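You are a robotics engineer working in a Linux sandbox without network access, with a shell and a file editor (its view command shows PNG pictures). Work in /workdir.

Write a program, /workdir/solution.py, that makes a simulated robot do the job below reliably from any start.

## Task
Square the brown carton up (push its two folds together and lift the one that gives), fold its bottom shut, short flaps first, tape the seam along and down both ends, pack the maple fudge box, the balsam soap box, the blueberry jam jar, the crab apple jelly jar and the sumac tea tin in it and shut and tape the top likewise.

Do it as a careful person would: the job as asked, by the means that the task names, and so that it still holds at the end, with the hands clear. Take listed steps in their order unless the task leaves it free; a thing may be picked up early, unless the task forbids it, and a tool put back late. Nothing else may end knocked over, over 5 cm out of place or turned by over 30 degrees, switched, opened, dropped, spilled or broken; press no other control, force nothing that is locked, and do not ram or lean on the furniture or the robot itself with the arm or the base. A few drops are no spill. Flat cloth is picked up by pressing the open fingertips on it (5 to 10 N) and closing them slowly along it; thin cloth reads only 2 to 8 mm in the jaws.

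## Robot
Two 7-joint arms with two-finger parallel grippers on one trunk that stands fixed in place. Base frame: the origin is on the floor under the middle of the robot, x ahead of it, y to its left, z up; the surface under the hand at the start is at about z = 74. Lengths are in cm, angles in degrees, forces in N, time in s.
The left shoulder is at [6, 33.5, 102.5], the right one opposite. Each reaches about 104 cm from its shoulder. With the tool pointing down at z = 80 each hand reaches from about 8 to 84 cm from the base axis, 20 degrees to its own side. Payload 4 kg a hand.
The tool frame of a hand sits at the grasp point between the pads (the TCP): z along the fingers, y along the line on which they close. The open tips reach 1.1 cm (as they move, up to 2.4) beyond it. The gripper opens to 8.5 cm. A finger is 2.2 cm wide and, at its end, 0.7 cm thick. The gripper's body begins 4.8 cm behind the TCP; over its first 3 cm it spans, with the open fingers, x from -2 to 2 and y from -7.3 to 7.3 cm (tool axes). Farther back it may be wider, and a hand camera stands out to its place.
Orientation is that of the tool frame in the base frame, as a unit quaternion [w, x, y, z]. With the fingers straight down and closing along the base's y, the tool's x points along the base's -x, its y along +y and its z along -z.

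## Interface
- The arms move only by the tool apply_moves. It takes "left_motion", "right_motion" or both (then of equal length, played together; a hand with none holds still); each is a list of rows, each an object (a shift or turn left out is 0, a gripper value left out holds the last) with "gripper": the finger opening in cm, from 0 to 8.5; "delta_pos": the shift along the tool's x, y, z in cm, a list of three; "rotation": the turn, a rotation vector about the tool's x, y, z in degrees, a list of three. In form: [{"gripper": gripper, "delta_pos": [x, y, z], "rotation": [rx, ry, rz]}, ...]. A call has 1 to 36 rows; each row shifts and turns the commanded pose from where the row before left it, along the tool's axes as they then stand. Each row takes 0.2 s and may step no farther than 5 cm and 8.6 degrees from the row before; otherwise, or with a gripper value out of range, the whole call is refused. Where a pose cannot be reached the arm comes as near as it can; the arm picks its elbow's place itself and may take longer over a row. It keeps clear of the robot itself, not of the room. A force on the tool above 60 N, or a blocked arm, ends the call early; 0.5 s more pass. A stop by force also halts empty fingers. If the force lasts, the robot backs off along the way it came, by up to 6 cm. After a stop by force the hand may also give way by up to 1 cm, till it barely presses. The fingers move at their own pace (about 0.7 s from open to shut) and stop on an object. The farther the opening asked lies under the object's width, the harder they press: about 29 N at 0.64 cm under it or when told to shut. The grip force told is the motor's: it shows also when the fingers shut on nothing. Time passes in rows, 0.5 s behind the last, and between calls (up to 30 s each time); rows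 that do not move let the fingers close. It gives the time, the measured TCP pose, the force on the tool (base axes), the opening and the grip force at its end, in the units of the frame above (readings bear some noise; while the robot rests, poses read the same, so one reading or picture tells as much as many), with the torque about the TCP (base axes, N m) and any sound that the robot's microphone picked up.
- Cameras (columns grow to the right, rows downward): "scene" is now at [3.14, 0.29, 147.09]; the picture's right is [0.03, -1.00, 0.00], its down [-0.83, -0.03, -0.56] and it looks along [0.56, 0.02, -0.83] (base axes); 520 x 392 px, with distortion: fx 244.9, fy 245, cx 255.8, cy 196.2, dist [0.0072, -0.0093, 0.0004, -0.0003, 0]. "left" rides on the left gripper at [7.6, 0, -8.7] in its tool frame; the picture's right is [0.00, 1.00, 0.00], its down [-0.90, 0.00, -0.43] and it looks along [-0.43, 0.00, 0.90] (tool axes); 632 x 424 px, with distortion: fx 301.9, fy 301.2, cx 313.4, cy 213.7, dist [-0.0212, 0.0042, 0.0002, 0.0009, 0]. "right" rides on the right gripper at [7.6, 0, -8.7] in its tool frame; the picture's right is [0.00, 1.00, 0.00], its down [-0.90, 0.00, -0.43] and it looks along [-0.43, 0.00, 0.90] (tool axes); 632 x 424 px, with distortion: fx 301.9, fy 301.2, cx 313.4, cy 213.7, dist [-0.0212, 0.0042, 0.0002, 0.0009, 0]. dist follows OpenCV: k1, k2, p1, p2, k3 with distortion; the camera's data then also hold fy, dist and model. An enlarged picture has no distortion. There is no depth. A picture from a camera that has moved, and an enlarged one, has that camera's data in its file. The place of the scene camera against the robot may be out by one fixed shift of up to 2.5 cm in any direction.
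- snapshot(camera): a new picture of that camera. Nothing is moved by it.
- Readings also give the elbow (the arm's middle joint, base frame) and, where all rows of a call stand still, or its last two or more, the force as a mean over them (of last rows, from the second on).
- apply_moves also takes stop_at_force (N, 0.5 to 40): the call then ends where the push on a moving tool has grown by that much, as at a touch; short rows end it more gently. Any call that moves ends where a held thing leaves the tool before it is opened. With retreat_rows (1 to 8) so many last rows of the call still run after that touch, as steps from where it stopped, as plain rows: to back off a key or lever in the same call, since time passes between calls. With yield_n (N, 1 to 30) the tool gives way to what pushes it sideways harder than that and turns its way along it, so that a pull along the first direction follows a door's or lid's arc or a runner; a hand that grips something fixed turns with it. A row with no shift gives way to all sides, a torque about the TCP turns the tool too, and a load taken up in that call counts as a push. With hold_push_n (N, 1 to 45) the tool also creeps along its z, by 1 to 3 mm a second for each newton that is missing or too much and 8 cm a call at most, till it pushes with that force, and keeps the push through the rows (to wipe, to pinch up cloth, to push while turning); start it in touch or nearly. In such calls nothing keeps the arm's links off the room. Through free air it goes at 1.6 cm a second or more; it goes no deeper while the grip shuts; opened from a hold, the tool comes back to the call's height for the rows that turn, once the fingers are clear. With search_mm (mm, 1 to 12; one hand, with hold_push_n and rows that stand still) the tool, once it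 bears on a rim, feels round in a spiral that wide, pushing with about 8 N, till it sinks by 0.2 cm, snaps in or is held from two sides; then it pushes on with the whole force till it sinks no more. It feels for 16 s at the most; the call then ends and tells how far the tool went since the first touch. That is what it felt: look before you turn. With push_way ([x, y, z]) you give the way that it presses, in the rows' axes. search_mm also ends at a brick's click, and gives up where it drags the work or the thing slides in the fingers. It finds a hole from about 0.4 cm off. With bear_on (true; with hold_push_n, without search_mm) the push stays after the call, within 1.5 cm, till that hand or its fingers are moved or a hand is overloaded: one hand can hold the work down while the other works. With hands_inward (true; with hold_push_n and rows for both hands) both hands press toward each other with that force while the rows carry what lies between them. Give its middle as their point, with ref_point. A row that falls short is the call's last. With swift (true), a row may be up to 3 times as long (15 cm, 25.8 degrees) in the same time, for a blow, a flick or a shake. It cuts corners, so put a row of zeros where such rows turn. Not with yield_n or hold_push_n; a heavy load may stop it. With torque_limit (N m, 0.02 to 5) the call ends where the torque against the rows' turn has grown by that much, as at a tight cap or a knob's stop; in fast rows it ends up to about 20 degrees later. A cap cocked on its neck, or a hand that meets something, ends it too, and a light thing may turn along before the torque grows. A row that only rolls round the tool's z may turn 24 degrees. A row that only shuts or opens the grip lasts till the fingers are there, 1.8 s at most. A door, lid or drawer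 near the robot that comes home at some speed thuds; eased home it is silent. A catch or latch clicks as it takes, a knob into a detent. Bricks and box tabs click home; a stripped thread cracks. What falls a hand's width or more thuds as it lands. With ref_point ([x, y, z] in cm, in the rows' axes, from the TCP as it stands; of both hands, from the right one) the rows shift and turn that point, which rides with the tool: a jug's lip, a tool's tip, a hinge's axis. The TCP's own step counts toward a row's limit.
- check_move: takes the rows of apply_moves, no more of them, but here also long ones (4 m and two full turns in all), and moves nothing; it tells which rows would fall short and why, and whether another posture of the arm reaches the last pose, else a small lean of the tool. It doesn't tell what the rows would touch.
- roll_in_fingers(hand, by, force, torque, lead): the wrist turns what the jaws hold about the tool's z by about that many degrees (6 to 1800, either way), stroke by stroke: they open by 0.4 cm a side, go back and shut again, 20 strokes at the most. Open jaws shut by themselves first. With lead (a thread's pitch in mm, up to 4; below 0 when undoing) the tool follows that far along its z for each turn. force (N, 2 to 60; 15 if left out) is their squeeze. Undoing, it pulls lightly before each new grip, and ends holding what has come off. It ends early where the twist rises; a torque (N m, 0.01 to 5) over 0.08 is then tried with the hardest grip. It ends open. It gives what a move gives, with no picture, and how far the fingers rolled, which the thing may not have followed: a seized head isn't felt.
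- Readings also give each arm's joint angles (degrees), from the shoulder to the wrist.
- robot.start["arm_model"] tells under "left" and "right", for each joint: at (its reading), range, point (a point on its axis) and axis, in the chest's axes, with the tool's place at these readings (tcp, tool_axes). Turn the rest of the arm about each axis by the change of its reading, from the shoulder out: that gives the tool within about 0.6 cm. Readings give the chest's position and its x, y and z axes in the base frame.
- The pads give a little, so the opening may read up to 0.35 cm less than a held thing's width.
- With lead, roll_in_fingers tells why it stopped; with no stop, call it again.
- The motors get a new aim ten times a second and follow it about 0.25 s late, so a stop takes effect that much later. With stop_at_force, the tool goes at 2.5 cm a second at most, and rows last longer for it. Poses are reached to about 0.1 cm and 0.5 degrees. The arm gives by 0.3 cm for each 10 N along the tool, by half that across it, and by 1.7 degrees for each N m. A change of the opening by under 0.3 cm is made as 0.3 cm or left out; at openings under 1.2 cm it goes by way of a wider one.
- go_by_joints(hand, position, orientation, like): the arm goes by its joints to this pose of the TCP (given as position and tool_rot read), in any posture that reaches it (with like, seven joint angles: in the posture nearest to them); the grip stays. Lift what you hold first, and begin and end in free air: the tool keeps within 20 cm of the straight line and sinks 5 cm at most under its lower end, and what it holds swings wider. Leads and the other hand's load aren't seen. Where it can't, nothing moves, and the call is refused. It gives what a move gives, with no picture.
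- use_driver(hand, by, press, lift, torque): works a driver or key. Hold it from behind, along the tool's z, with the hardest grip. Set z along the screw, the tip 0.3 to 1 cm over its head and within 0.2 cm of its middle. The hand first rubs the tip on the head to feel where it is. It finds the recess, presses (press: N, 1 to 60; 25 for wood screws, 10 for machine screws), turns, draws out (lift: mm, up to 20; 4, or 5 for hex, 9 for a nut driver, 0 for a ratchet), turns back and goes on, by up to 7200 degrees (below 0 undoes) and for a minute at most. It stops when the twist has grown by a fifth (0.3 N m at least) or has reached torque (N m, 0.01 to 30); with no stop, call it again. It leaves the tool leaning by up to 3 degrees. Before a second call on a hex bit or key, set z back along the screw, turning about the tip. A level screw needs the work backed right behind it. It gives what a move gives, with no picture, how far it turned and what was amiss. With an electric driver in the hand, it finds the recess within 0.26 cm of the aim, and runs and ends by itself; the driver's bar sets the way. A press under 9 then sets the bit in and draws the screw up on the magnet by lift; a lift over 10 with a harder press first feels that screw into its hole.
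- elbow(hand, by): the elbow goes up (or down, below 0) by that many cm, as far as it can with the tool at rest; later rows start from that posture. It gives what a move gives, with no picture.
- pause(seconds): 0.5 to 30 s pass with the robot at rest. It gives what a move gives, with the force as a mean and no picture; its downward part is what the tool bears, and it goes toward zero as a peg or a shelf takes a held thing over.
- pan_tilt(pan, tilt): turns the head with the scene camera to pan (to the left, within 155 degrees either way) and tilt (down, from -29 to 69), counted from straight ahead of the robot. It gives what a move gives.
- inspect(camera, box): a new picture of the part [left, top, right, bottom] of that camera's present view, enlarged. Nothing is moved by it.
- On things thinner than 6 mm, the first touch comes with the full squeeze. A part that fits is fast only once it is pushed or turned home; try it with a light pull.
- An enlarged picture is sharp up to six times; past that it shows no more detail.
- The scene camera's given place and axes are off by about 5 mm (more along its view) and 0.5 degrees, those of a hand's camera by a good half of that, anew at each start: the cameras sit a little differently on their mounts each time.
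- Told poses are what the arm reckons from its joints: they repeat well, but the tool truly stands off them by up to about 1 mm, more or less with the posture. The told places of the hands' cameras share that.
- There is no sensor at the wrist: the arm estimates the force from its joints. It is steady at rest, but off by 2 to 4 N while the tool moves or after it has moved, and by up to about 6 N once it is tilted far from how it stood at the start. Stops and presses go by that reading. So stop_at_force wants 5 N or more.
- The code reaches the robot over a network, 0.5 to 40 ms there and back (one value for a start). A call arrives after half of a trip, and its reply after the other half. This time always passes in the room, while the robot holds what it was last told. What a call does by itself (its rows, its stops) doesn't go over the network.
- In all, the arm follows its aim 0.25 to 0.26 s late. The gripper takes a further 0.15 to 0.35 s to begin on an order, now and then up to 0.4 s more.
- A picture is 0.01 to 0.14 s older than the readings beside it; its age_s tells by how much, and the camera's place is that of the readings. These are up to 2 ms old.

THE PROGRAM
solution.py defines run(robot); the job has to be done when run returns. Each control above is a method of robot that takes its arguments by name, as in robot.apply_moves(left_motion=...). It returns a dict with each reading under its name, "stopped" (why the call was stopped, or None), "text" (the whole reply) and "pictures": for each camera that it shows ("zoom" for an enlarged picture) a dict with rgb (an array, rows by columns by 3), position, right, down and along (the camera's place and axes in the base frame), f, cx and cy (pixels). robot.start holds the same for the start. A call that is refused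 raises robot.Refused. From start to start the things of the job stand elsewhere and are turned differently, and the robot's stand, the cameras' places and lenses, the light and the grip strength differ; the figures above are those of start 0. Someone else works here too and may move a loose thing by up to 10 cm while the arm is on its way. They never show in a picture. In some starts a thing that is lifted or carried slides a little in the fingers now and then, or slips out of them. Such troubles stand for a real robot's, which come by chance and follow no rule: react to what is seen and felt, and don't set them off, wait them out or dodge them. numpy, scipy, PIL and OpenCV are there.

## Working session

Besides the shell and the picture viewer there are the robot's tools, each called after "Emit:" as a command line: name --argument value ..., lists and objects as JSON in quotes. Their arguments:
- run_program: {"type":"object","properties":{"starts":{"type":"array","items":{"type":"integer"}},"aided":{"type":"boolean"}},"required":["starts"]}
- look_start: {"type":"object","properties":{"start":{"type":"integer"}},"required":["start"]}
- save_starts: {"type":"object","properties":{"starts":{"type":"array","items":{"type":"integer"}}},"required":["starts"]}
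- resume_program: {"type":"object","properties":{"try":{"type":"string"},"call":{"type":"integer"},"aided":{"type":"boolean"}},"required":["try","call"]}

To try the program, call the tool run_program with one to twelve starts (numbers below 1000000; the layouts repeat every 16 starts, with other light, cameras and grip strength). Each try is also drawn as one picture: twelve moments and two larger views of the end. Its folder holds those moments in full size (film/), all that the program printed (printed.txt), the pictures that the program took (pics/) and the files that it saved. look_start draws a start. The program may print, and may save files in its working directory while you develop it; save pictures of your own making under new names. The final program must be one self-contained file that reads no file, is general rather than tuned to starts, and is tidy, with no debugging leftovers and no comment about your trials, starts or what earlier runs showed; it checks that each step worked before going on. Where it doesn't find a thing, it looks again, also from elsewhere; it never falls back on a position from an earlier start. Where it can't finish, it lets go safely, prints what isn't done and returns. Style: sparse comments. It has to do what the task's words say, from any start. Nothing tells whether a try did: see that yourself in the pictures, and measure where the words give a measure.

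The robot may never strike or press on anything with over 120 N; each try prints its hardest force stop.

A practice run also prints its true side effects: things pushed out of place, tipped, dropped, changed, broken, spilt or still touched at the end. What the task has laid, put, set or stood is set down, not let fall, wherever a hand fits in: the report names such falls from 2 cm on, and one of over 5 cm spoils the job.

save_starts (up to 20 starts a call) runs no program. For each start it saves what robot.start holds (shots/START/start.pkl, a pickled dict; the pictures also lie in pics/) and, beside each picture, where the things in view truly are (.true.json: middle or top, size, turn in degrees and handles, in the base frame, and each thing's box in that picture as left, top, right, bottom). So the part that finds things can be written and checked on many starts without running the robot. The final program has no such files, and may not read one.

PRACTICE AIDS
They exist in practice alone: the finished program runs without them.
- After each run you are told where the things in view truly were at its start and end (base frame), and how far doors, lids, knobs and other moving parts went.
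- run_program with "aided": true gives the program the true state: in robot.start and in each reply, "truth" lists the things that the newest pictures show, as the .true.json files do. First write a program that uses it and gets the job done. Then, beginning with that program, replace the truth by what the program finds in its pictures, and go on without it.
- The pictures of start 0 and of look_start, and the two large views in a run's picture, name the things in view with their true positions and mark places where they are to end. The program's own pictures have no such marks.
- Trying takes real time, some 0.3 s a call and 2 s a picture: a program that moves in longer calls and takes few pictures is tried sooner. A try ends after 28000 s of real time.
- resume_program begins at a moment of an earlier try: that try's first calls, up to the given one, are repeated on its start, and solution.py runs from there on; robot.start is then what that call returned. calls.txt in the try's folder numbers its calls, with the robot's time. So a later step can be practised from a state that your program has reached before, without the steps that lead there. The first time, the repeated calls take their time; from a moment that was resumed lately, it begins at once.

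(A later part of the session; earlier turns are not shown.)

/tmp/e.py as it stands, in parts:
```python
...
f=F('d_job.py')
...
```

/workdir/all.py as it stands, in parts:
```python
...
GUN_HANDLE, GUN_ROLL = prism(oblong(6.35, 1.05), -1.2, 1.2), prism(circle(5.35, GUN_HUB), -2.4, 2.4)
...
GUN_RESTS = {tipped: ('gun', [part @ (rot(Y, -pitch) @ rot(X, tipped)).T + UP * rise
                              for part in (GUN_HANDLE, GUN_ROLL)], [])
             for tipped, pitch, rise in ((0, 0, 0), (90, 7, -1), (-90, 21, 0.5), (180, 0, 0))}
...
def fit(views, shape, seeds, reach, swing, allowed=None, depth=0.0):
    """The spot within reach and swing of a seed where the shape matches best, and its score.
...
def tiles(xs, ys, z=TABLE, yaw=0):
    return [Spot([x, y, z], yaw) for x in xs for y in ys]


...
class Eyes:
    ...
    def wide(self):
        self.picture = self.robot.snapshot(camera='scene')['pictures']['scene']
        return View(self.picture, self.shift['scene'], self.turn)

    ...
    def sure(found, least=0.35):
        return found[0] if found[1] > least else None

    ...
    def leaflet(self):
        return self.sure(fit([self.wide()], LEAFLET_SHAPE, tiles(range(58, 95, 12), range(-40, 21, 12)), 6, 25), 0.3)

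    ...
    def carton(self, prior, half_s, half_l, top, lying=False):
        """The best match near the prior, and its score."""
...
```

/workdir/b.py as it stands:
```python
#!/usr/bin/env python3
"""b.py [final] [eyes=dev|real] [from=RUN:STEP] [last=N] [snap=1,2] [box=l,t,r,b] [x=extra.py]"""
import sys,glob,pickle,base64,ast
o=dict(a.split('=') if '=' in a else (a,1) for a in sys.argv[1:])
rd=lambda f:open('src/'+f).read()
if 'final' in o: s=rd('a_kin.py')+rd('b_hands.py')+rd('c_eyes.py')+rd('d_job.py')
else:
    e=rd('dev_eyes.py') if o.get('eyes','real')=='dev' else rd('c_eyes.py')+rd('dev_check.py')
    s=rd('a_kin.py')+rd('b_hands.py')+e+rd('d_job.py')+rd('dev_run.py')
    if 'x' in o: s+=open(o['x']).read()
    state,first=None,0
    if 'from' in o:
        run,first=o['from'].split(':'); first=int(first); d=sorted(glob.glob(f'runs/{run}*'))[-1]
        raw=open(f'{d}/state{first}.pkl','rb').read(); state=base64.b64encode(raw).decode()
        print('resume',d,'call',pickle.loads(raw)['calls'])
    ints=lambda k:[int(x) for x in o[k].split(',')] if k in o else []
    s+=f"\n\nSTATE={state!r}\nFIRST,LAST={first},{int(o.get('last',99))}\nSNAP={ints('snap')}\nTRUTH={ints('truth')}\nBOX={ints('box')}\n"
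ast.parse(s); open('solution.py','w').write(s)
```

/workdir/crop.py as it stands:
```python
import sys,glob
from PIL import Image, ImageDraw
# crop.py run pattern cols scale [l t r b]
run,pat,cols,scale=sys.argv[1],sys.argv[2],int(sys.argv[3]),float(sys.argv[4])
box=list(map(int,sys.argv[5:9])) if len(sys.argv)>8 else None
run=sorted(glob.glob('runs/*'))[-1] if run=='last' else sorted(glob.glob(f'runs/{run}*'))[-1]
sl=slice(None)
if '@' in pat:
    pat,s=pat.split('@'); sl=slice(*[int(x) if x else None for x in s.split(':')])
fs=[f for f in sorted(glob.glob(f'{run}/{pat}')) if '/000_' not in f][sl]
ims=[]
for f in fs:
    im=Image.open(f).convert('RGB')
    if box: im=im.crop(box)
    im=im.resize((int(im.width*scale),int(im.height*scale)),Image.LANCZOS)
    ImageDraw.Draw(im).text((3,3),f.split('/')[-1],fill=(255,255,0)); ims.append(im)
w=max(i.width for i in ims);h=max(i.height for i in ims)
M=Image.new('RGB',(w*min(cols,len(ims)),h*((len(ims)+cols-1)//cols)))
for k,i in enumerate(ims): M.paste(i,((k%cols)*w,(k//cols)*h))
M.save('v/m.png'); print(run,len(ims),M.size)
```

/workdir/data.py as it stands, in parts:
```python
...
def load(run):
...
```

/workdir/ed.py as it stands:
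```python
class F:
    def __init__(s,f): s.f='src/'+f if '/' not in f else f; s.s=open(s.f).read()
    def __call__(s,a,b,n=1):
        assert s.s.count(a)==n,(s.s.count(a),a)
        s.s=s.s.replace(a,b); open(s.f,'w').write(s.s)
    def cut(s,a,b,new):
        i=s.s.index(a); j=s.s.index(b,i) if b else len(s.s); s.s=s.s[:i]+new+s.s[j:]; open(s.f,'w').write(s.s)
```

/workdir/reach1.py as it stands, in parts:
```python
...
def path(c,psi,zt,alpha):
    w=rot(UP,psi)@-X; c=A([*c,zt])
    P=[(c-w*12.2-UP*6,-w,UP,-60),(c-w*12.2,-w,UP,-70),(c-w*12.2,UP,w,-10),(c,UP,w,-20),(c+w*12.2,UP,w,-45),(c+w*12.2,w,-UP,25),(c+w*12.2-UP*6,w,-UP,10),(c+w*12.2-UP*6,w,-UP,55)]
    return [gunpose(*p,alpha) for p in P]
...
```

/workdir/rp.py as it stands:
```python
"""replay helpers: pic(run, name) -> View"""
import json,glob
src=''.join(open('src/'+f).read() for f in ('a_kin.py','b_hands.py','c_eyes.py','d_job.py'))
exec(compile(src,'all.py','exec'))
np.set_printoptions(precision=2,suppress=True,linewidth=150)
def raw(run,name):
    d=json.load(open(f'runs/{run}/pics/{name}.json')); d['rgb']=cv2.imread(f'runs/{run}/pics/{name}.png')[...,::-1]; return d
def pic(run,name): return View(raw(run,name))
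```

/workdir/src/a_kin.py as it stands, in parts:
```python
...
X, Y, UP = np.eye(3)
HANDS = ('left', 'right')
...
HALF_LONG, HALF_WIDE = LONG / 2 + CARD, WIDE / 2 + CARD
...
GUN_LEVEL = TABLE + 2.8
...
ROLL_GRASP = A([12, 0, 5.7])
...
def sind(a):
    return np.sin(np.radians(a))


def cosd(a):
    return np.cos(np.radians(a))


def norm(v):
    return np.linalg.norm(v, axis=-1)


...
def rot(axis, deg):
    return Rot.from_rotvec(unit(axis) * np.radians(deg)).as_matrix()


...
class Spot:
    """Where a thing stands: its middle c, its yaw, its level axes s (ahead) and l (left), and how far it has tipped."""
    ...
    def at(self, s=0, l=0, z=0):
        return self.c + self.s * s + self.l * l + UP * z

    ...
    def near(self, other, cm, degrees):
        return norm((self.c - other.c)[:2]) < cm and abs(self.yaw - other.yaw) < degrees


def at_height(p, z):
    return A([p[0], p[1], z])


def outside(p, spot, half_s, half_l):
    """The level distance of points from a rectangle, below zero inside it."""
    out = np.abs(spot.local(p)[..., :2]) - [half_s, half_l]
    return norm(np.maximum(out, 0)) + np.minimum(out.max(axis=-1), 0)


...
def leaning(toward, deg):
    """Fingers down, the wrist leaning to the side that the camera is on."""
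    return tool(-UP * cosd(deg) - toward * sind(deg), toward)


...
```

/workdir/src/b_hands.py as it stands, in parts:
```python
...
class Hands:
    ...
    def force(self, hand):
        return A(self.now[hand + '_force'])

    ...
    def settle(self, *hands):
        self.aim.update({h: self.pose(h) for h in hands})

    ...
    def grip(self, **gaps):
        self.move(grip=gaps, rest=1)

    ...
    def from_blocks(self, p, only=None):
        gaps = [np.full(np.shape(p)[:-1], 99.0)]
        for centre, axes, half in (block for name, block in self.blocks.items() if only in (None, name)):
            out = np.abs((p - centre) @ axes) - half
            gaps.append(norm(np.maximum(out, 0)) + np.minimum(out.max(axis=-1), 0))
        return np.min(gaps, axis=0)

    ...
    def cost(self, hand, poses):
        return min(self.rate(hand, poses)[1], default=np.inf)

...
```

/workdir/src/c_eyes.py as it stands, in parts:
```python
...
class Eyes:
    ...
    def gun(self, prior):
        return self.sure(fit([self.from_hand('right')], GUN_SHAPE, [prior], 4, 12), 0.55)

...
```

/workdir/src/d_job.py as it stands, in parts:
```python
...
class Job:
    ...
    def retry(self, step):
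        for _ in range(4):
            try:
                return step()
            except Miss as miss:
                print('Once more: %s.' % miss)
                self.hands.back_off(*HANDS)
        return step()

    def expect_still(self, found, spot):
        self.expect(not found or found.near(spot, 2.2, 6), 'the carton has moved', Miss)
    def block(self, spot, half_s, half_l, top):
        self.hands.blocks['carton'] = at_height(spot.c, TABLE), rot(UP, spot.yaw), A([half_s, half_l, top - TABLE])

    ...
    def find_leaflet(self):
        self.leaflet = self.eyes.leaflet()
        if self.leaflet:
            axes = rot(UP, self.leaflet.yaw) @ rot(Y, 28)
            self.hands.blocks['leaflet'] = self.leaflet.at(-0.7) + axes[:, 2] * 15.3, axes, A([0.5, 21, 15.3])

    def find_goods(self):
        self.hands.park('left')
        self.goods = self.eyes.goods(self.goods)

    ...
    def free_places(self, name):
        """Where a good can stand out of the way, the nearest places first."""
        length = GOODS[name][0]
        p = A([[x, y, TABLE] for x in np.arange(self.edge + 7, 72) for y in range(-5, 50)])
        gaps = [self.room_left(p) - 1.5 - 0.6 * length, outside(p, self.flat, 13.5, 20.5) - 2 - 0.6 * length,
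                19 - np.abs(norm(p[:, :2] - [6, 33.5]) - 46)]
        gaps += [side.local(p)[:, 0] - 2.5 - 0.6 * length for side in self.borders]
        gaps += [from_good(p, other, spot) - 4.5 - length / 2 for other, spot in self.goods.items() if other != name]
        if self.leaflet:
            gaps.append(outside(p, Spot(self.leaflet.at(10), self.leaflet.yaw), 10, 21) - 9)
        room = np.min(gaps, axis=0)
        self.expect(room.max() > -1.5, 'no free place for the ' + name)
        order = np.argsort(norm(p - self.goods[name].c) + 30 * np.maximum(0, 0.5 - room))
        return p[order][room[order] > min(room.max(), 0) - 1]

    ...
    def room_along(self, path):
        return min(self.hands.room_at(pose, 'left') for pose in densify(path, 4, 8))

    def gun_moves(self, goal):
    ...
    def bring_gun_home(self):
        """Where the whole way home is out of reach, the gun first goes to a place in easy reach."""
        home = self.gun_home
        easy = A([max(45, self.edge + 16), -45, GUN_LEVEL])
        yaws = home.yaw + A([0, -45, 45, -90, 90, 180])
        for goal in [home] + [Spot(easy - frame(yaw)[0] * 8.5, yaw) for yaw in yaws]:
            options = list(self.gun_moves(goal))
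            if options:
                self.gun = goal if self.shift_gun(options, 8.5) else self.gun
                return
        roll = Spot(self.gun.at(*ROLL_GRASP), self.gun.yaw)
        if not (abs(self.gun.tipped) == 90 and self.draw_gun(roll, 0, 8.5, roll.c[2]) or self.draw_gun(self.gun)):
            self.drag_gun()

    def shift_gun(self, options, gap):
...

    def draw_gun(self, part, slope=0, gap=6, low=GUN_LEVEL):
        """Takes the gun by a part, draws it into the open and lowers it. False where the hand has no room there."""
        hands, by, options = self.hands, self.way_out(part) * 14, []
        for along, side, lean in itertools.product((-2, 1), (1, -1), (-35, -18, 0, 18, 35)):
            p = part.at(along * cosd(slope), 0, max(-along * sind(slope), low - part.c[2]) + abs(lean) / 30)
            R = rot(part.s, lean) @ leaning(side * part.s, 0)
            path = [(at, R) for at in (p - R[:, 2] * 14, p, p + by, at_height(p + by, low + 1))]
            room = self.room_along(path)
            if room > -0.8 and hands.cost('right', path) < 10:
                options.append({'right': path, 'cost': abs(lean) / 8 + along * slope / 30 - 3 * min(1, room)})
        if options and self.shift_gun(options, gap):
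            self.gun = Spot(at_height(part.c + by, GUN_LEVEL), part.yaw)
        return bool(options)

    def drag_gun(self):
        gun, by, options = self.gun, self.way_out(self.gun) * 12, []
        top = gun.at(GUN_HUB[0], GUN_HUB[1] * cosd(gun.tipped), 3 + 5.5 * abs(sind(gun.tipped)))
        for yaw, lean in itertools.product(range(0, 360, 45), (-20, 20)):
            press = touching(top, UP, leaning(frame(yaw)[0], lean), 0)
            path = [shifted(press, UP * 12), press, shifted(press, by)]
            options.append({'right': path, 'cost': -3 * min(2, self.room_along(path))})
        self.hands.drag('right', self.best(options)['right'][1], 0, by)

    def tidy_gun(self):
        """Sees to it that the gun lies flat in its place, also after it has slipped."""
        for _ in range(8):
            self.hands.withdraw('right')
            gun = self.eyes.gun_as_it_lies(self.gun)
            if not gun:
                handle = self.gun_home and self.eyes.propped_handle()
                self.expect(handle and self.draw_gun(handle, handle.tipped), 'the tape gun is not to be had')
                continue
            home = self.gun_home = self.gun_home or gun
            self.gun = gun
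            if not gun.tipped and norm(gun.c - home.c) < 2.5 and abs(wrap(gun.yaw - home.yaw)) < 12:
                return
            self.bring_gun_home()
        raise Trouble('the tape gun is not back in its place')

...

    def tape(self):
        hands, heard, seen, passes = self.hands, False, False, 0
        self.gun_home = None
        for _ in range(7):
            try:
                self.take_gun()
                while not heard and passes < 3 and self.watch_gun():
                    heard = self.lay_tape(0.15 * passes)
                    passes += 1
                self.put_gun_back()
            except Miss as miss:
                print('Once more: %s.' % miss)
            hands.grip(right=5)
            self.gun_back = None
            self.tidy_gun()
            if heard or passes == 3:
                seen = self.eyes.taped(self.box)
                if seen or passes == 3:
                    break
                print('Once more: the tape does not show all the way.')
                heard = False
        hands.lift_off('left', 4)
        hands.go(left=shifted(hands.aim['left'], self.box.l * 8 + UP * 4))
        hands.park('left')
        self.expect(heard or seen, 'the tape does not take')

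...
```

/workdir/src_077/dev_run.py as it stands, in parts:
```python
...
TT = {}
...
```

View /workdir/v/m.png

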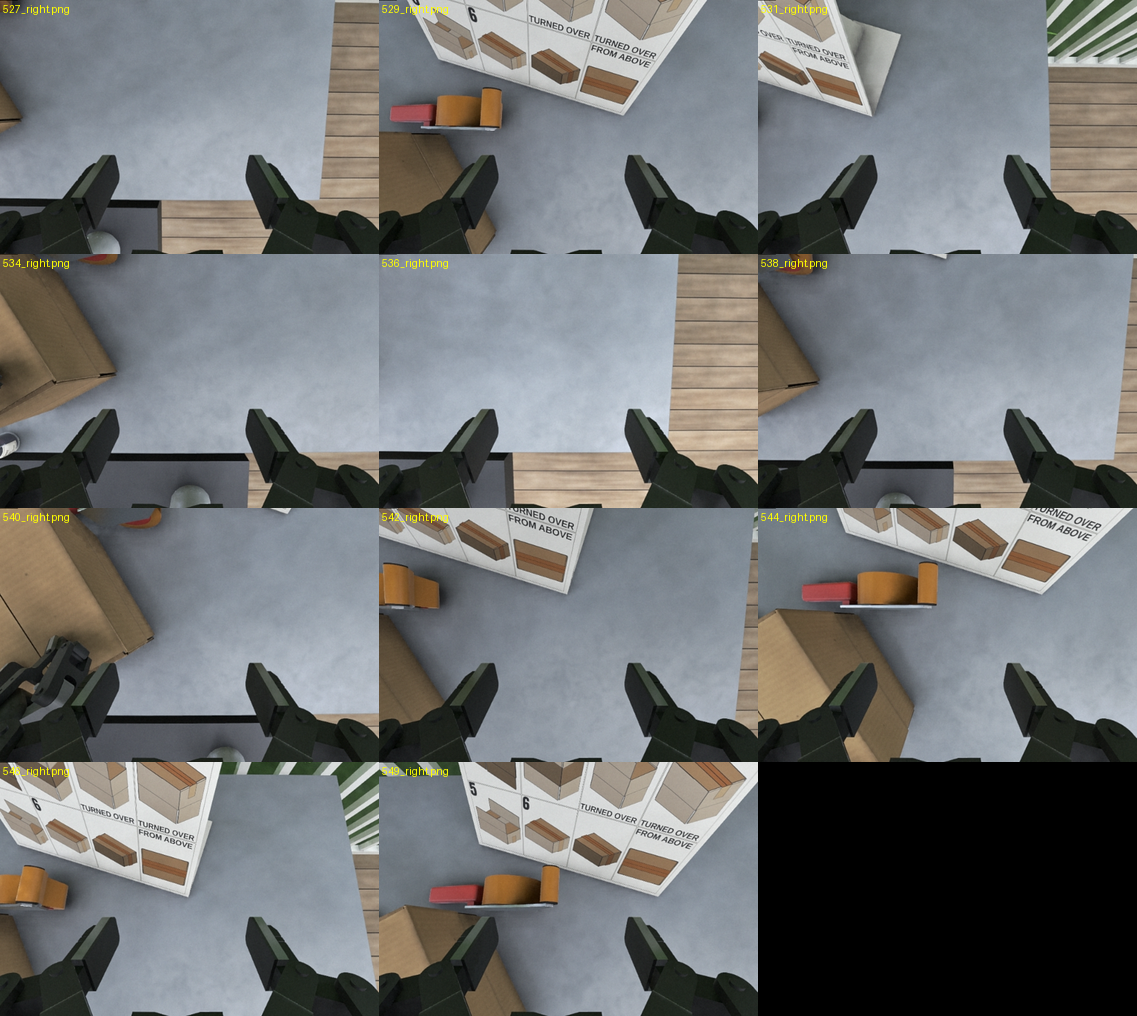

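```bash
cd /workdir && cat > t_tmp.py <<'EOF'
from rp import *
R='087_start110'
places=tiles(range(16, 81, 10), range(-84, 10, 10), GUN_LEVEL)
for n in (527,529,531,536,540,542,544,549):
    v=pic(R,f'{n}_right')
    h,s=fit([v], ('red', [GUN_HANDLE], []), places, 5, 90)
    print(n,h.c,round(h.yaw),round(s,2))
    if n in (529,544):
        seeds = h, Spot(h.c, h.yaw + 180)
        for vs in ([v],[pic(R,'542_right'),pic(R,'544_right')],[pic(R,'529_right'),pic(R,'544_right')]):
            print('   ',[(t,f.c[:2].round(1),round(f.yaw),round(s,2)) for t,shape in GUN_RESTS.items() for f,s in [fit(vs,shape,seeds,4,10)]])
EOF
python3 t_tmp.py
```

```text
527 [ 23.92 -31.44  76.8 ] -36 0.09
529 [61.94 -3.   76.8 ] 93 0.38
    [(0, array([60.8, -0.4]), 272, np.float32(0.28)), (90, array([61. , -2.2]), 269, np.float32(0.47)), (-90, array([61. , -1.1]), 270, np.float32(0.57)), (180, array([62.2, -0.1]), 290, np.float32(0.24))]
    [(0, array([ 59.9, -11.4]), 90, np.float32(0.45)), (90, array([61.7, -2.4]), 266, np.float32(0.57)), (-90, array([61.7, -1.3]), 267, np.float32(0.78)), (180, array([62.3, -4.7]), 287, np.float32(0.37))]
    [(0, array([60.8, -0.4]), 272, np.float32(0.5)), (90, array([61.6, -2.2]), 266, np.float32(0.85)), (-90, array([60.9, -1.2]), 270, np.float32(1.04)), (180, array([62.4, -4.7]), 288, np.float32(0.49))]
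531 [ 80.67 -90.59  76.8 ] -52 0.1
536 [ 23.33 -38.6   76.8 ] -37 0.09
540 [ 56.71 -12.96  76.8 ] 102 0.18
542 [ 41.59 -22.58  76.8 ] -39 0.09
544 [61.78  0.6  76.8 ] 93 0.45
    [(0, array([60.3, -4.7]), 266, np.float32(0.29)), (90, array([60.9, -2. ]), 269, np.float32(0.42)), (-90, array([61.7, -1.3]), 267, np.float32(0.6)), (180, array([61.9, -0.5]), 272, np.float32(0.29))]
    [(0, array([60.3, -4.7]), 266, np.float32(0.41)), (90, array([60.9, -2.1]), 270, np.float32(0.56)), (-90, array([61.7, -1.3]), 267, np.float32(0.79)), (180, array([62.3, -4.5]), 287, np.float32(0.37))]
    [(0, array([61.9, -0.3]), 273, np.float32(0.5)), (90, array([60.9, -2.1]), 269, np.float32(0.85)), (-90, array([61.6, -1.2]), 267, np.float32(1.13)), (180, array([62.3, -2.8]), 287, np.float32(0.47))]
549 [61.77  0.5  76.8 ] 94 0.47
```

```bash
cd /workdir && cat > /tmp/e.py <<'EOF'
import sys; sys.path.insert(0,'/workdir')
from ed import F
f=F('c_eyes.py')
f("range(-84, 0, 10), GUN_LEVEL","range(-84, 7, 10), GUN_LEVEL")
f("GUN_PLACES, 5, 90), 0.4)","GUN_PLACES, 5, 90), 0.27)")
f("[54, -32, 102]) + Y * aside","[54, -29, 102]) + Y * aside")
f("tiles((62, 35), (-32, -60))","tiles((62, 35), (-29, -60))")
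f=F('d_job.py')
f("""            options = list(self.gun_moves(goal))
""","""            room = self.gun_room(self.gun, np.linspace(0, goal.at(8.5) - self.gun.at(8.5), 15))
            options = room.min() > min(room[0], 2) - 0.5 and list(self.gun_moves(goal))
""")
f("""    def way_out(self, gun):
        line = at_height(gun.c, GUN_LEVEL) + np.outer([-5, 3, 12, 20], gun.s)

        def merit(way):
            room = self.hands.from_blocks(line[:, None] + np.outer([3, 6, 9, 12], way)).min(axis=0)
""","""    def gun_room(self, gun, shifts):
        line = at_height(gun.c, GUN_LEVEL) + np.outer([-6, 1, 8, 15, 22], gun.s)
        return self.hands.from_blocks(line[:, None] + shifts).min(axis=0)

    def way_out(self, gun):
        def merit(way):
            room = self.gun_room(gun, np.outer([3, 6, 9, 12], way))
""")
EOF
python3 /tmp/e.py; sed -n 461,466p runs/087_start110/calls.txt; sed -i 's/^SEED, AFTER = .*/SEED, AFTER = 3, 464/' x_drop2.py; ./b.py eyes=real from=069_start110:6 last=6 x=x_drop2.py
```

```text
461 1214.8 s apply_moves
462 1215.9 s apply_moves
463 1220.0 s apply_moves
464 1220.0 s snapshot
465 1224.2 s apply_moves
466 1224.2 s snapshot
resume runs/069_start110 call 112
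```

Emit:
resume_program --try "087_start110" --call 464 --aided true

```text
start 110: the program ran to its end; ended at 1967 s after 318 calls; force stops 0; side effects: none; picture: runs/088_start110/film.png
truly, at the start (base frame, cm): brown carton middle [42.3, -2.1, 74.2], turned -94.0 degrees; maple fudge box middle [54.7, 30.8, 75.7], turned 92.0 degrees; brown carton inside top [37.8, -1.8, 82.8], turned -94.0 degrees; balsam soap box middle [52.6, 20.2, 75.4], turned -37.0 degrees; blueberry jam jar middle [20.7, 7.7, 77.0], turned -47.0 degrees; crab apple jelly jar middle [27.8, 32.1, 77.0], turned -4.0 degrees; sumac tea tin middle [43.9, 32.8, 77.1], turned -143.0 degrees; brown carton back top flap middle [50.4, -19.8, 75.2], turned to 0.0 degrees (shut 90.0, open 0.0); brown carton front top flap middle [51.6, -2.8, 74.2], turned to 0.0 degrees (shut 90.0, open 0.0); brown carton left top flap middle [51.5, 0.7, 74.9], turned to 0.0 degrees (shut 90.0, open 0.0); brown carton back wall middle [41.0, -19.1, 75.2], turned to 178.0 degrees (shut 90.0, open 0.0); carton leaflet middle [72.2, -25.8, 87.3], turned -105.0 degrees; brown carton left wall middle [42.6, 1.4, 74.9], turned to 2.0 degrees (shut 90.0, open 0.0); brown carton back bottom flap middle [31.7, -18.4, 75.2], turned to 0.0 degrees (shut 90.0, open 0.0); brown carton front bottom flap middle [32.9, -1.4, 74.2], turned to 0.0 degrees (shut 90.0, open 0.0); brown carton left bottom flap middle [33.6, 2.1, 74.9], turned to 0.0 degrees (shut 90.0, open 0.0)
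truly, at the end (base frame, cm): brown carton middle [33.4, 6.0, 87.6], turned -148.0 degrees; maple fudge box middle [54.7, 30.8, 75.7], turned 92.0 degrees; balsam soap box middle [52.6, 20.2, 75.4], turned -37.0 degrees; blueberry jam jar middle [20.7, 7.7, 77.0], turned -47.0 degrees; crab apple jelly jar middle [27.8, 32.1, 77.0], turned -4.0 degrees; sumac tea tin middle [43.9, 32.8, 77.1], turned -143.0 degrees; brown carton back wall middle [42.0, -9.0, 87.6], turned to 92.3 degrees (shut 90.0, open 0.0); brown carton back bottom flap middle [40.2, -6.1, 95.3], turned to 53.4 degrees (shut 90.0, open 0.0); brown carton right wall middle [27.4, -8.0, 87.6], turned to 87.7 degrees (shut 90.0, open 0.0); brown carton right bottom flap middle [31.1, -5.8, 92.4], turned to 89.1 degrees (shut 90.0, open 0.0); brown carton front bottom flap middle [35.2, 3.1, 95.3], turned to 53.3 degrees (shut 90.0, open 0.0); brown carton back top flap middle [42.0, -9.0, 78.3], turned to 0.5 degrees (shut 90.0, open 0.0); brown carton left bottom flap middle [44.3, 2.8, 92.4], turned to 88.9 degrees (shut 90.0, open 0.0); brown carton right top flap middle [27.3, -8.0, 78.7], turned to -0.0 degrees (shut 90.0, open 0.0)
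truly, parts that move: brown carton back top flap turns from 90 (shut) to 0 (open) degrees: 0 at the start, 0 to 1.5 on the way, 0.5 at the end; brown carton front top flap turns from 90 (shut) to 0 (open) degrees: 0 at the start, 0 to 2.8 on the way, 1.9 at the end; brown carton left top flap turns from 90 (shut) to 0 (open) degrees: 0 at the start, 0 to 1.2 on the way, 1.2 at the end; brown carton back wall turns from 90 (shut) to 0 (open) degrees: 178 at the start, 92.3 to 178 on the way, 92.3 at the end; brown carton left wall turns from 90 (shut) to 0 (open) degrees: 2 at the start, 2 to 87.7 on the way, 87.7 at the end; brown carton back bottom flap turns from 90 (shut) to 0 (open) degrees: 0 at the start, 0 to 90.3 on the way, 53.4 at the end; brown carton front bottom flap turns from 90 (shut) to 0 (open) degrees: 0 at the start, 0 to 90.3 on the way, 53.3 at the end; brown carton left bottom flap turns from 90 (shut) to 0 (open) degrees: 0 at the start, 0 to 90 on the way, 88.9 at the end
drop 0 near 0.24 call 520
drop 1 back 0.91 call 602
drop 2 slip 0.91 call 645
Stopped in step 6 drops : the tape gun is not back in its place line 2150 call 770
```

```bash
cd /workdir && grep  "SEEN\|DROP\|stopped\|REFUSED\|drag:35[4-6]\|STOP" runs/088_start110/log.txt | sed 's/, /,/g; s/ appl / /; s/the commanded pose.*//; s/gun_as_it_lies//; s/array//; s/the force on the tool changed by as much as was asked/FORCE/' | cut -c1-150 | head -70
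```

```text
SEEN 472  (([61.3,-2.1,76.8]),266,-90) true None None None
SEEN 484  (([ 53.5,-11.6, 76.8]),258,-90) true [51.7,-20.1,78.9] -100.0 90
SEEN 497  (([ 32.1,-62. , 76.8]),-1,0) true [40.9,-60.4,76.9] -1.0 0
SEEN 509  (([ 31.1,-53.5, 76.8]),12,0) true [39.5,-50.0,76.9] 12.0 0
DROP 0 near call 520
SEEN 531  (([64.5,-5.6,76.8]),217,-90) true [51.2,-17.9,110.3] 49.0 94
SEEN 550  (([ 63.4,-24.8, 76.8]),201,180) true [54.6,-25.9,76.7] -157.0 174
554 t1429 drag:354 r[51.1,-27.6,82.5] F[-2,-2,9] g0.0/34   
555 t1434 drag:355 r[39.8,-30.5,82.4] F[1,-2,11] g0.0/32   
SEEN 565  (([ 52.6,-27.3, 76.8]),203,180) true [44.2,-29.2,76.7] -156.0 176
572 t1499 shift_gun:1786 r[45.4,-50.6,105.9] F[-2,-1,0] g1.4/0 stopped in row 19 (right hand): the held thing left the tool; 
SEEN 579  (([ 36. ,-48. , 76.8]),-68,0) true [32.9,-44.8,93.8] -163.0 126
SEEN 591  (([ 31. ,-53.5, 76.8]),13,0) true [39.2,-50.0,76.9] 12.0 0
DROP 1 back call 602
SEEN 611  (([ 38. ,-35. , 76.8]),-49,-90) true [43.7,-41.8,78.9] -48.0 90
SEEN 623  (([ 32.2,-62.7, 76.8]),-1,0) true [41.0,-61.1,76.9] -1.0 0
SEEN 635  (([ 31.2,-53.4, 76.8]),13,0) true [39.4,-50.0,76.9] 12.0 0
644 t1666 take_gun:1856 r[52.7,-18.3,114.4] F[0,-3,3] g0.0/33 stopped in row 18 (right hand): the held thing left the tool; 
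DROP 2 slip call 645
SEEN 654  (([74.4,-7.9,76.8]),248,180) true [35.2,-52.6,85.8] -12.0 62
658 t1699 drag:354 r[66.9,-18.9,82.5] F[-3,-3,8] g0.0/32   
659 t1704 drag:355 r[76.9,-24.8,81.3] F[-8,-2,6] g0.0/34   
SEEN 669  (([75.1,-7.6,76.8]),253,180) true [71.2,-15.4,76.8] -109.0 174
673 t1732 drag:354 r[68.5,-19.4,82.4] F[-1,-2,8] g0.0/32   
674 t1737 drag:355 r[76.9,-27.8,81.4] F[-1,-2,0] g0.0/33   
SEEN 688  (([74.5,-8.1,76.8]),262,180) true [71.9,-16.4,76.7] -99.0 176
692 t1772 drag:354 r[69.1,-20.0,82.5] F[-4,-3,10] g0.0/34   
693 t1777 drag:355 r[77.8,-25.2,81.5] F[-36,2,16] g0.0/32   
SEEN 703  (([74.1,-8.3,76.8]),-96,180) true [71.9,-16.6,76.7] -97.0 176
707 t1803 drag:354 r[69.4,-20.5,82.4] F[-4,-2,9] g0.0/32   
708 t1809 drag:355 r[77.6,-25.1,81.2] F[-41,6,16] g0.0/32   
SEEN 718  (([73.8,-8.8,76.8]),267,180) true [72.0,-17.2,76.7] -94.0 176
722 t1836 drag:354 r[69.8,-21.2,82.5] F[-6,-3,9] g0.0/33   
723 t1841 drag:355 r[77.9,-25.8,81.4] F[-42,10,14] g0.0/32   
SEEN 733  (([73.7,-9.3,76.8]),267,180) true [72.0,-17.8,76.7] -93.0 176
737 t1867 drag:354 r[69.9,-22.2,82.5] F[-4,-3,8] g0.0/32   
738 t1873 drag:355 r[78.3,-26.8,81.4] F[-32,6,15] g0.0/31   
SEEN 749  (([73.8,-9.5,76.8]),-93,180) true [72.1,-17.9,76.7] -93.0 176
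753 t1904 drag:354 r[70.0,-22.4,82.5] F[-4,-2,10] g0.0/32   
754 t1909 drag:355 r[78.4,-27.0,81.5] F[-28,6,13] g0.0/34   
SEEN 764  (([73.8,-9.8,76.8]),267,180) true [72.1,-18.3,76.7] -94.0 176
768 t1938 drag:354 r[70.1,-22.7,82.5] F[-6,-2,10] g0.0/32   
769 t1944 drag:355 r[78.3,-27.1,81.3] F[-28,6,13] g0.0/34   
STOP the tape gun is not back in its place
772 t1946 withdraw:377 l[33.4,-9.6,97.6] F[0,0,3] g7.2/0 stopped in row 4 (left hand): the held thing left the tool; 
```

```bash
cd /workdir && sed -n 1,115p src/dev_run.py | cut -c1-170; cat data.py | head -30
```

```text
import base64, json, pickle, sys, time, traceback
LOG = open('log.txt', 'w')
TT = {}
CALLS = [0]


def log(*a):
    print(*a, file=LOG, flush=True)


def keep(kind, r, T=None):
    for cam, pic in r['pictures'].items():
        pic = dict(pic)
        pic['png'] = cv2.imencode('.png', pic.pop('rgb')[..., ::-1])[1].tobytes()
        with open('data.pkl', 'ab') as f:
            pickle.dump({'kind': kind, 'cam': cam, 'call': CALLS[0], 'pic': pic, 'truth': r.get('truth'),
                         'now': {k: v for k, v in r.items() if k not in ('pictures', 'truth', 'text')}}, f)


def brief(truth):
    T = {t['name'].replace('brown carton ', ''): t for t in truth or []}
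    c = T.get('brown carton')
    ab = lambda n: ''.join(w[0] for w in n.split())
    return (('%s %s/%s ' % (c['centre'], round(c['yaw']), c['tilt']) if c else '') +
            ' '.join('%s=%.0f' % (ab(n), t['now']) for n, t in sorted(T.items()) if 'now' in t and ('lap' in n or n == 'left wall')))


class Counted:
    def __init__(self, robot):
        self._r, self.start, self.Refused, self.step = robot, robot.start, robot.Refused, -1

    def __getattr__(self, name):
        f = getattr(self._r, name)

        def call(**kw):
            CALLS[0] += 1
            where = [fr for fr in traceback.extract_stack()[:-1] if fr.name not in ('move', 'go', 'swing', 'grip', 'bear', 'lift_off', 'roll', 'travel', 'see', 'park', 'c
            try:
                r = f(**kw)
            except self.Refused as e:
                log(CALLS[0], name, 'REFUSED', str(e)[:150])
                raise
            if name == 'check_move':
                log(CALLS[0], 'check', r['text'][:120])
                return r
            if r.get('truth'):
                TT.update({t['name']: dict(t, call=CALLS[0]) for t in r['truth']})
            if name in ('snapshot', 'inspect'):
                keep([fr.name for fr in traceback.extract_stack()[:-1] if fr.name not in ('wide', 'close_up', 'from_hand', '<listcomp>')][-1], r)
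                return r
            hs = [h for h in HANDS if h + '_motion' in kw or kw.get('hand') == h]
            text = ' '.join('%s%s F%s g%.1f/%.0f' % (h[0], np.round(r[h + '_position'], 1).tolist(), np.round(r[h + '_force']).astype(int).tolist(), r[h + '_finger_gap'],
            log(CALLS[0], 't%.0f' % r.get('time_s', 0), '%s:%d' % (where.name, where.lineno), name[:4], text, r.get('stopped') or '', r.get('heard') or '',
                *[k for k in r if 'reach' in k or 'leant' in k], *(['q%s' % np.round(r[h + '_joint angles']).astype(int).tolist() for h in hs] if name != 'apply_moves' or
            if name == 'apply_moves' and self.step in SNAP:
                CALLS[0] += 1
                s = self._r.inspect(camera='scene', box=BOX) if BOX else self._r.snapshot(camera='scene')
                log('   ', CALLS[0], brief(s.get('truth')))
            return r
        return call


def run(robot):
    robot = Counted(robot)
    job = Job(robot)
    if STATE:
        st = pickle.loads(base64.b64decode(STATE))
        CALLS[0] = st['calls']
        fix = lambda v: Spot(*v[1:]) if isinstance(v, tuple) and len(v) and isinstance(v[0], str) and v[0] == 'Spot' else {k: fix(x) for k, x in v.items()} if isinstance(
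        job.__dict__.update(fix(st['job'])); job.eyes.__dict__.update(fix(st['eyes']))
        job.eyes.picture['rgb'] = np.zeros((392, 520, 3), np.uint8)
        job.hands.blocks, job.hands.aim = st['blocks'], st['aim']
    for i, (name, step) in enumerate(job.steps()):
        if not FIRST <= i <= LAST:
            continue
        robot.step = i
        flat = lambda v: ('Spot', v.c, v.yaw) if isinstance(v, Spot) else {k: flat(x) for k, x in v.items()} if isinstance(v, dict) else tuple(map(flat, v)) if isinstance
        part = lambda o: flat({k: v for k, v in o.__dict__.items() if k not in ('hands', 'eyes', 'robot', 'picture')} | ({'picture': dict(o.picture, rgb=None)} if hasattr
        pickle.dump({'calls': CALLS[0], 'job': part(job), 'eyes': part(job.eyes), 'blocks': job.hands.blocks, 'aim': job.hands.aim}, open('state%d.pkl' % i, 'wb'))
        log('=== step', i, name, 'after call', CALLS[0])
        try:
            job.do(step) if hasattr(job, 'do') else step()
        except (Trouble, robot.Refused) as trouble:
            print('Stopped in step', i, name, ':', trouble, 'line', traceback.extract_tb(sys.exc_info()[2])[-2].lineno, 'call', CALLS[0])
            log('STOP', trouble)
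            robot.snapshot(camera='scene')
            job.let_go()
            break
        except Exception:
            log(traceback.format_exc())
            print('CRASH in step', i, traceback.format_exc()[-300:])
            break
    else:
        i += 1
        pickle.dump({'calls': CALLS[0], 'job': part(job), 'eyes': part(job.eyes), 'blocks': job.hands.blocks, 'aim': job.hands.aim}, open('state%d.pkl' % (LAST + 1), 'wb'
        print('done; calls', CALLS[0], 'cpu %.0f' % time.process_time())
    robot.snapshot(camera='scene')


def peek(job, hand='right'):
    hands, box = job.hands, job.box
    for end in (1, -1):
        pose = box.at(end * (HALF_LONG + 3), 0, 3.5), leaning(end * box.s, 0)
        try:
            hands.travel(hand, [shifted(pose, UP * 5), pose], gap=8.5)
            hands.go(**{hand: pose})
            r = hands.robot.snapshot(camera=hand)
            cv2.imwrite('peek%d_%d.png' % (CALLS[0], end), r['pictures'][hand]['rgb'][..., ::-1])
            hands.go(**{hand: shifted(pose, UP * 5)})
        except Trouble as t:
            log('PEEK', t)
    hands.park(hand)
    v = job.eyes.close_up(box, HALF_LONG + 3, HALF_WIDE + 3, box.c[2])
import pickle,glob,cv2,numpy as np
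def load(run):
    out=[]
    with open(sorted(glob.glob(f'runs/{run}/data.pkl'))[-1],'rb') as f:
        while True:
            try: d=pickle.load(f)
            except EOFError: break
            d['pic']['rgb']=cv2.imdecode(np.frombuffer(d['pic'].pop('png'),np.uint8),1)[...,::-1].copy()
            d['T']={t['name']:t for t in d['truth'] or []}
            out.append(d)
    return out
def sheet(ims,cols,scale=1,out='v/m.png'):
    ims=[cv2.resize(i,None,fx=scale,fy=scale,interpolation=cv2.INTER_AREA) for i in ims]
    h=max(i.shape[0] for i in ims);w=max(i.shape[1] for i in ims)
    M=np.zeros((h*((len(ims)+cols-1)//cols),w*cols,3),np.uint8)
    for k,i in enumerate(ims):
        if i.ndim==2: i=np.repeat((np.clip(i,0,1)*255).astype(np.uint8)[...,None],3,2)
        M[k//cols*h:k//cols*h+i.shape[0],k%cols*w:k%cols*w+i.shape[1]]=i
    cv2.imwrite(out,M[...,::-1])
```

```bash
cd /workdir && python3 crop.py 088_start110 'film/*.png' 4 0.9 130 80 430 260 || ls runs/088_start110/film
```

```text
runs/088_start110 12 (1080, 486)
```

View /workdir/v/m.png

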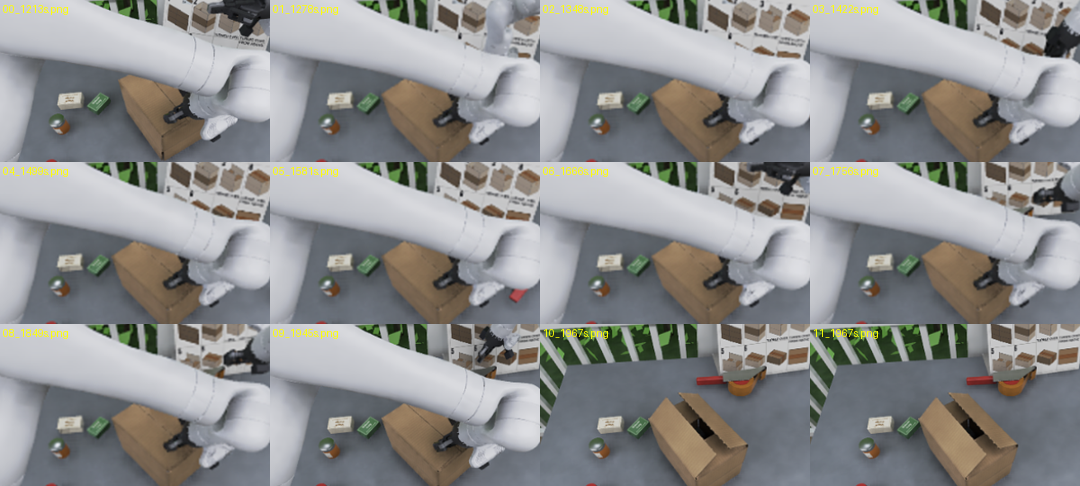

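```bash
cd /workdir && ./lg 088 473 492 150 | grep -v over_gun; cat > t_tmp.py <<'EOF'
from data import *
last=None
for d in load('088_start110'):
    c=d['T'].get('brown carton back wall')
    if c and c['centre']!=last: last=c['centre']; print(d['call'],last,c['yaw'],end='; ')
import pickle
st=pickle.load(open('runs/069_start110/state6.pkl','rb')); print(st['job']['leaflet'],st['job']['box'])
EOF
python3 t_tmp.py
```

```text
473 t1237 shift_gun:1783 r[60.6,-15.3,96.4] F[-1,-1,1] g8.5/0   
474 t1244 shift_gun:1784 r[60.5,-15.1,82.5] F[-2,-2,1] g8.5/0   
475 t1246 shift_gun:1785 r[60.6,-15.1,82.7] F[-2,-2,4] g5.7/41   
476 t1252 shift_gun:1786 r[50.6,-25.2,83.2] F[1,-4,-4] g5.7/41   
477 t1254 shift_gun:1787 r[50.6,-25.0,83.4] F[0,-2,1] g8.5/0   
478 t1256 withdraw:377 r[50.6,-25.0,95.5] F[-2,-2,1] g8.5/0   
EYE 484 gun_as_it_lies tipped -90 [53.5,-11.6] 258 err [0.11,2.01,-0.0] -1.7 score 0.57
485 t1270 shift_gun:1783 r[51.2,-23.3,100.4] F[0,0,1] g8.5/0   
486 t1278 shift_gun:1784 r[51.0,-23.3,82.4] F[0,-2,2] g8.5/0   
487 t1280 shift_gun:1785 r[51.1,-23.2,82.7] F[0,-2,5] g5.4/42   
488 t1296 shift_gun:1786 r[43.1,-51.1,82.7] F[1,-5,9] g5.4/41   
489 t1299 shift_gun:1786 r[44.3,-57.5,82.0] F[0,-2,-2] g5.4/41   
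490 t1300 shift_gun:1787 r[44.3,-57.5,82.0] F[0,-3,1] g8.5/1   
491 t1302 withdraw:377 r[44.9,-60.3,94.0] F[-1,-3,2] g8.5/0   Traceback (most recent call last):
  File "/workdir/t_tmp.py", line 5, in <module>
    if c and c['centre']!=last: last=c['centre']; print(d['call'],last,c['yaw'],end='; ')
                                                                       ~^^^^^^^
KeyError: 'yaw'
```

```bash
cd /workdir && cat > t_tmp.py <<'EOF'
from data import *
for R in ('084','085','086','088'):
  last=None; print('\n',R)
  for d in load(R+'_start110'):
    c=d['T'].get('brown carton back wall'); k=(c and c['centre'],np.round(np.array(d['now']['left_force'])/3).tolist())
    if c and k!=last: last=k; print(d['call'],k[0],np.round(d['now']['left_force']),np.round(d['now']['left_position'],1))
import pickle
st=pickle.load(open('runs/069_start110/state6.pkl','rb')); print(st['job']['leaflet'],st['job']['box'])
EOF
python3 t_tmp.py
```

```text
 084Traceback (most recent call last):
  File "/workdir/t_tmp.py", line 5, in <module>
    c=d['T'].get('brown carton back wall'); k=(c and c['centre'],np.round(np.array(d['now']['left_force'])/3).tolist())
                                                                                   ~~~~~~~~^^^^^^^^^^^^^^
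KeyError: 'left_force'
```

```bash
cd /workdir && cat > t_tmp.py <<'EOF'
from data import *
for R in ('084','085','086','088'):
  last=None; print('\n',R)
  for d in load(R+'_start110'):
    c=d['T'].get('brown carton back wall'); k=(c and c['centre'])
    if c and k!=last: last=k; print(d['call'],k,end='; ')
import pickle
st=pickle.load(open('runs/069_start110/state6.pkl','rb')); print(st['job']['leaflet'],st['job']['box'])
EOF
python3 t_tmp.py; grep -n "hs = \[" src/dev_run.py | cut -c1-200; tail -8 runs/088_start110/log.txt | cut -c1-150
```

```text
 084
193 [46.8, -11.9, 87.7]; 226 [46.7, -11.9, 87.6]; 380 [46.6, -11.9, 87.6]; 437 [45.7, -12.4, 87.6]; 
 085
324 [46.7, -11.9, 87.6]; 326 [46.6, -11.9, 87.6]; 330 [46.7, -11.9, 87.6]; 340 [46.6, -11.9, 87.6]; 382 [45.4, -12.4, 87.6]; 
 086
354 [46.6, -11.9, 87.6]; 480 [45.5, -12.4, 87.6]; 
 088
466 [46.6, -11.7, 87.6]; 480 [44.8, -9.9, 87.6]; 482 [44.7, -9.9, 87.6]; 606 [44.7, -10.0, 87.6]; 782 [42.0, -9.0, 87.6]; ('Spot', array([ 63.85749335, -23.57764906,  74.        ]), -16.206969776721472) ('Spot', array([43.32748672, -4.11276687, 92.7       ]), 28.664021639195422)
53:            hs = [h for h in HANDS if h + '_motion' in kw or kw.get('hand') == h]
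774 t1949 withdraw:373 appl r[78.3,-27.0,83.9] F[-2,-2,1] g2.5/0   
775 t1952 withdraw:377 appl r[77.5,-27.9,95.9] F[-2,-2,1] g2.5/0   
776 t1955 back_off:383 go_b l[44.9,11.2,101.5] F[1,1,3] g7.0/0   q[5, 36, -62, 84, 44, 91, 84] 
777 t1957 back_off:383 go_b l[43.7,31.2,101.8] F[-1,0,3] g7.0/0   q[-42, 35, -82, 96, 39, 87, 111] 
778 t1960 back_off:383 go_b l[34.0,45.0,103.0] F[0,1,2] g7.0/0   q[-88, 36, -104, 107, 36, 84, 136] 
779 t1962 back_off:383 go_b r[71.9,-34.9,127.7] F[-4,-2,0] g2.5/0   q[1, 23, 10, 48, -12, 70, -126] 
780 t1964 back_off:383 go_b r[55.6,-43.6,114.5] F[1,-1,1] g2.5/0   q[-3, 12, 14, 78, -7, 70, -123] 
781 t1967 back_off:383 go_b r[33.9,-45.0,103.0] F[-2,0,2] g2.5/0   q[-6, 0, 17, 109, 0, 70, -120] 
```

```bash
cd /workdir && cat > /tmp/e.py <<'EOF'
import sys; sys.path.insert(0,'/workdir')
from ed import F
f=F('d_job.py')
f("""        roll = Spot(self.gun.at(*ROLL_GRASP), self.gun.yaw)
        if not (abs(self.gun.tipped) == 90 and self.draw_gun(roll, 0, 8.5, roll.c[2]) or self.draw_gun(self.gun)):
""","""        if not (abs(self.gun.tipped) == 90 and self.draw_gun(self.gun, grasp=ROLL_GRASP) or self.draw_gun(self.gun)):
""")
f.cut("    def draw_gun(","    def drag_gun(",'''    def draw_gun(self, gun, slope=0, grasp=(0, 0, 0)):
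        """Draws the gun into the open by its handle or its roll and lowers it. False where the hand has no room."""
        by, low, options = self.way_out(gun) * 14, GUN_LEVEL + grasp[2], []
        for along, side, lean in itertools.product((-2, 1), (1, -1), (-35, -18, 0, 18, 35)):
            p = gun.at(*grasp) + (gun.s * cosd(slope) - UP * sind(slope)) * along
            p, R = at_height(p, max(p[2], low) + abs(lean) / 30), rot(gun.s, lean) @ leaning(side * gun.s, 0)
            path = [(at, R) for at in (p - R[:, 2] * 14, p, p + by, at_height(p + by, low + 1))]
            room = self.room_along(path)
            if room > -0.8 and self.hands.cost('right', path) < 10:
                options.append({'right': path, 'cost': abs(lean) / 8 + along * slope / 30 - 3 * min(1, room)})
        if options and self.shift_gun(options, 8.5 if grasp[2] else 6):
            self.gun = Spot(at_height(gun.c + by, GUN_LEVEL), gun.yaw)
        return bool(options)

''')
f("""        line = at_height(gun.c, GUN_LEVEL) + np.outer([-6, 1, 8, 15, 22], gun.s)
        return self.hands.from_blocks(line[:, None] + shifts).min(axis=0)
""","""        p = at_height(gun.c, GUN_LEVEL) + np.outer(range(-6, 23, 4), gun.s)[:, None] + shifts
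        return np.minimum(self.hands.from_blocks(p), self.from_leaflet(p)).min(axis=0)
""")
f("""        if self.leaflet:
            gaps.append(outside(p, Spot(self.leaflet.at(10), self.leaflet.yaw), 10, 21) - 9)
""","")
f("""                19 - np.abs(norm(p[:, :2] - [6, 33.5]) - 46)]""","""                19 - np.abs(norm(p[:, :2] - [6, 33.5]) - 46), self.from_leaflet(p) - 9]""")
f("""    def find_goods(self):""","""    def from_leaflet(self, p):
        stand = Spot(self.leaflet.at(20), self.leaflet.yaw) if self.leaflet else Spot(X * 200, 0)
        return outside(p, stand, 20, 21)

    def find_goods(self):""")
f("""            except Miss as miss:
                print('Once more: %s.' % miss)
            hands.grip(right=5)
            self.gun_back = None
            self.tidy_gun()
""","""                self.leave_gun()
            except Miss as miss:
                print('Once more: %s.' % miss)
                self.leave_gun()
                self.follow_carton()
""")
f("""    def tape(self):""","""    def leave_gun(self):
        self.hands.grip(right=5)
        self.gun_back = None
        self.tidy_gun()

    def follow_carton(self):
        \"\"\"The gun may have pushed the carton. Behind the left arm, only a clear shift can be told.\"\"\"
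        found = self.eyes.sure(self.eyes.carton(self.box, HALF_LONG, HALF_WIDE, self.box.c[2]), 0.3)
        if found and found.near(self.box, 5, 15) and not found.near(self.box, 1.2, 4):
            self.box = found
            self.block(found, HALF_LONG, HALF_WIDE, found.c[2] + 0.3)

    def tape(self):""")
EOF
python3 /tmp/e.py; cat > x_fc.py <<'EOF'


def fc(job):
    job.hands.settle(*HANDS)
    job.eyes.wide()
    f, sc = job.eyes.carton(job.box, HALF_LONG, HALF_WIDE, job.box.c[2])
    print('box', job.box.c.round(1), round(job.box.yaw, 1), 'found', f.c.round(1), round(f.yaw, 1), round(sc, 2), 'left F', job.hands.force('left'))
    for k in ('brown carton', 'brown carton back wall', 'brown carton left wall', 'brown carton right wall', 'brown carton inside'):
        print(k, TT.get(k, {}).get('centre'), TT.get(k, {}).get('yaw'), TT.get(k, {}).get('now'))


_steps = Job.steps
Job.steps = lambda self: _steps(self)[:6] + [('fc', lambda: fc(self))]
EOF
./b.py eyes=real from=069_start110:6 last=6 x=x_fc.py
```

```text
resume runs/069_start110 call 112
```

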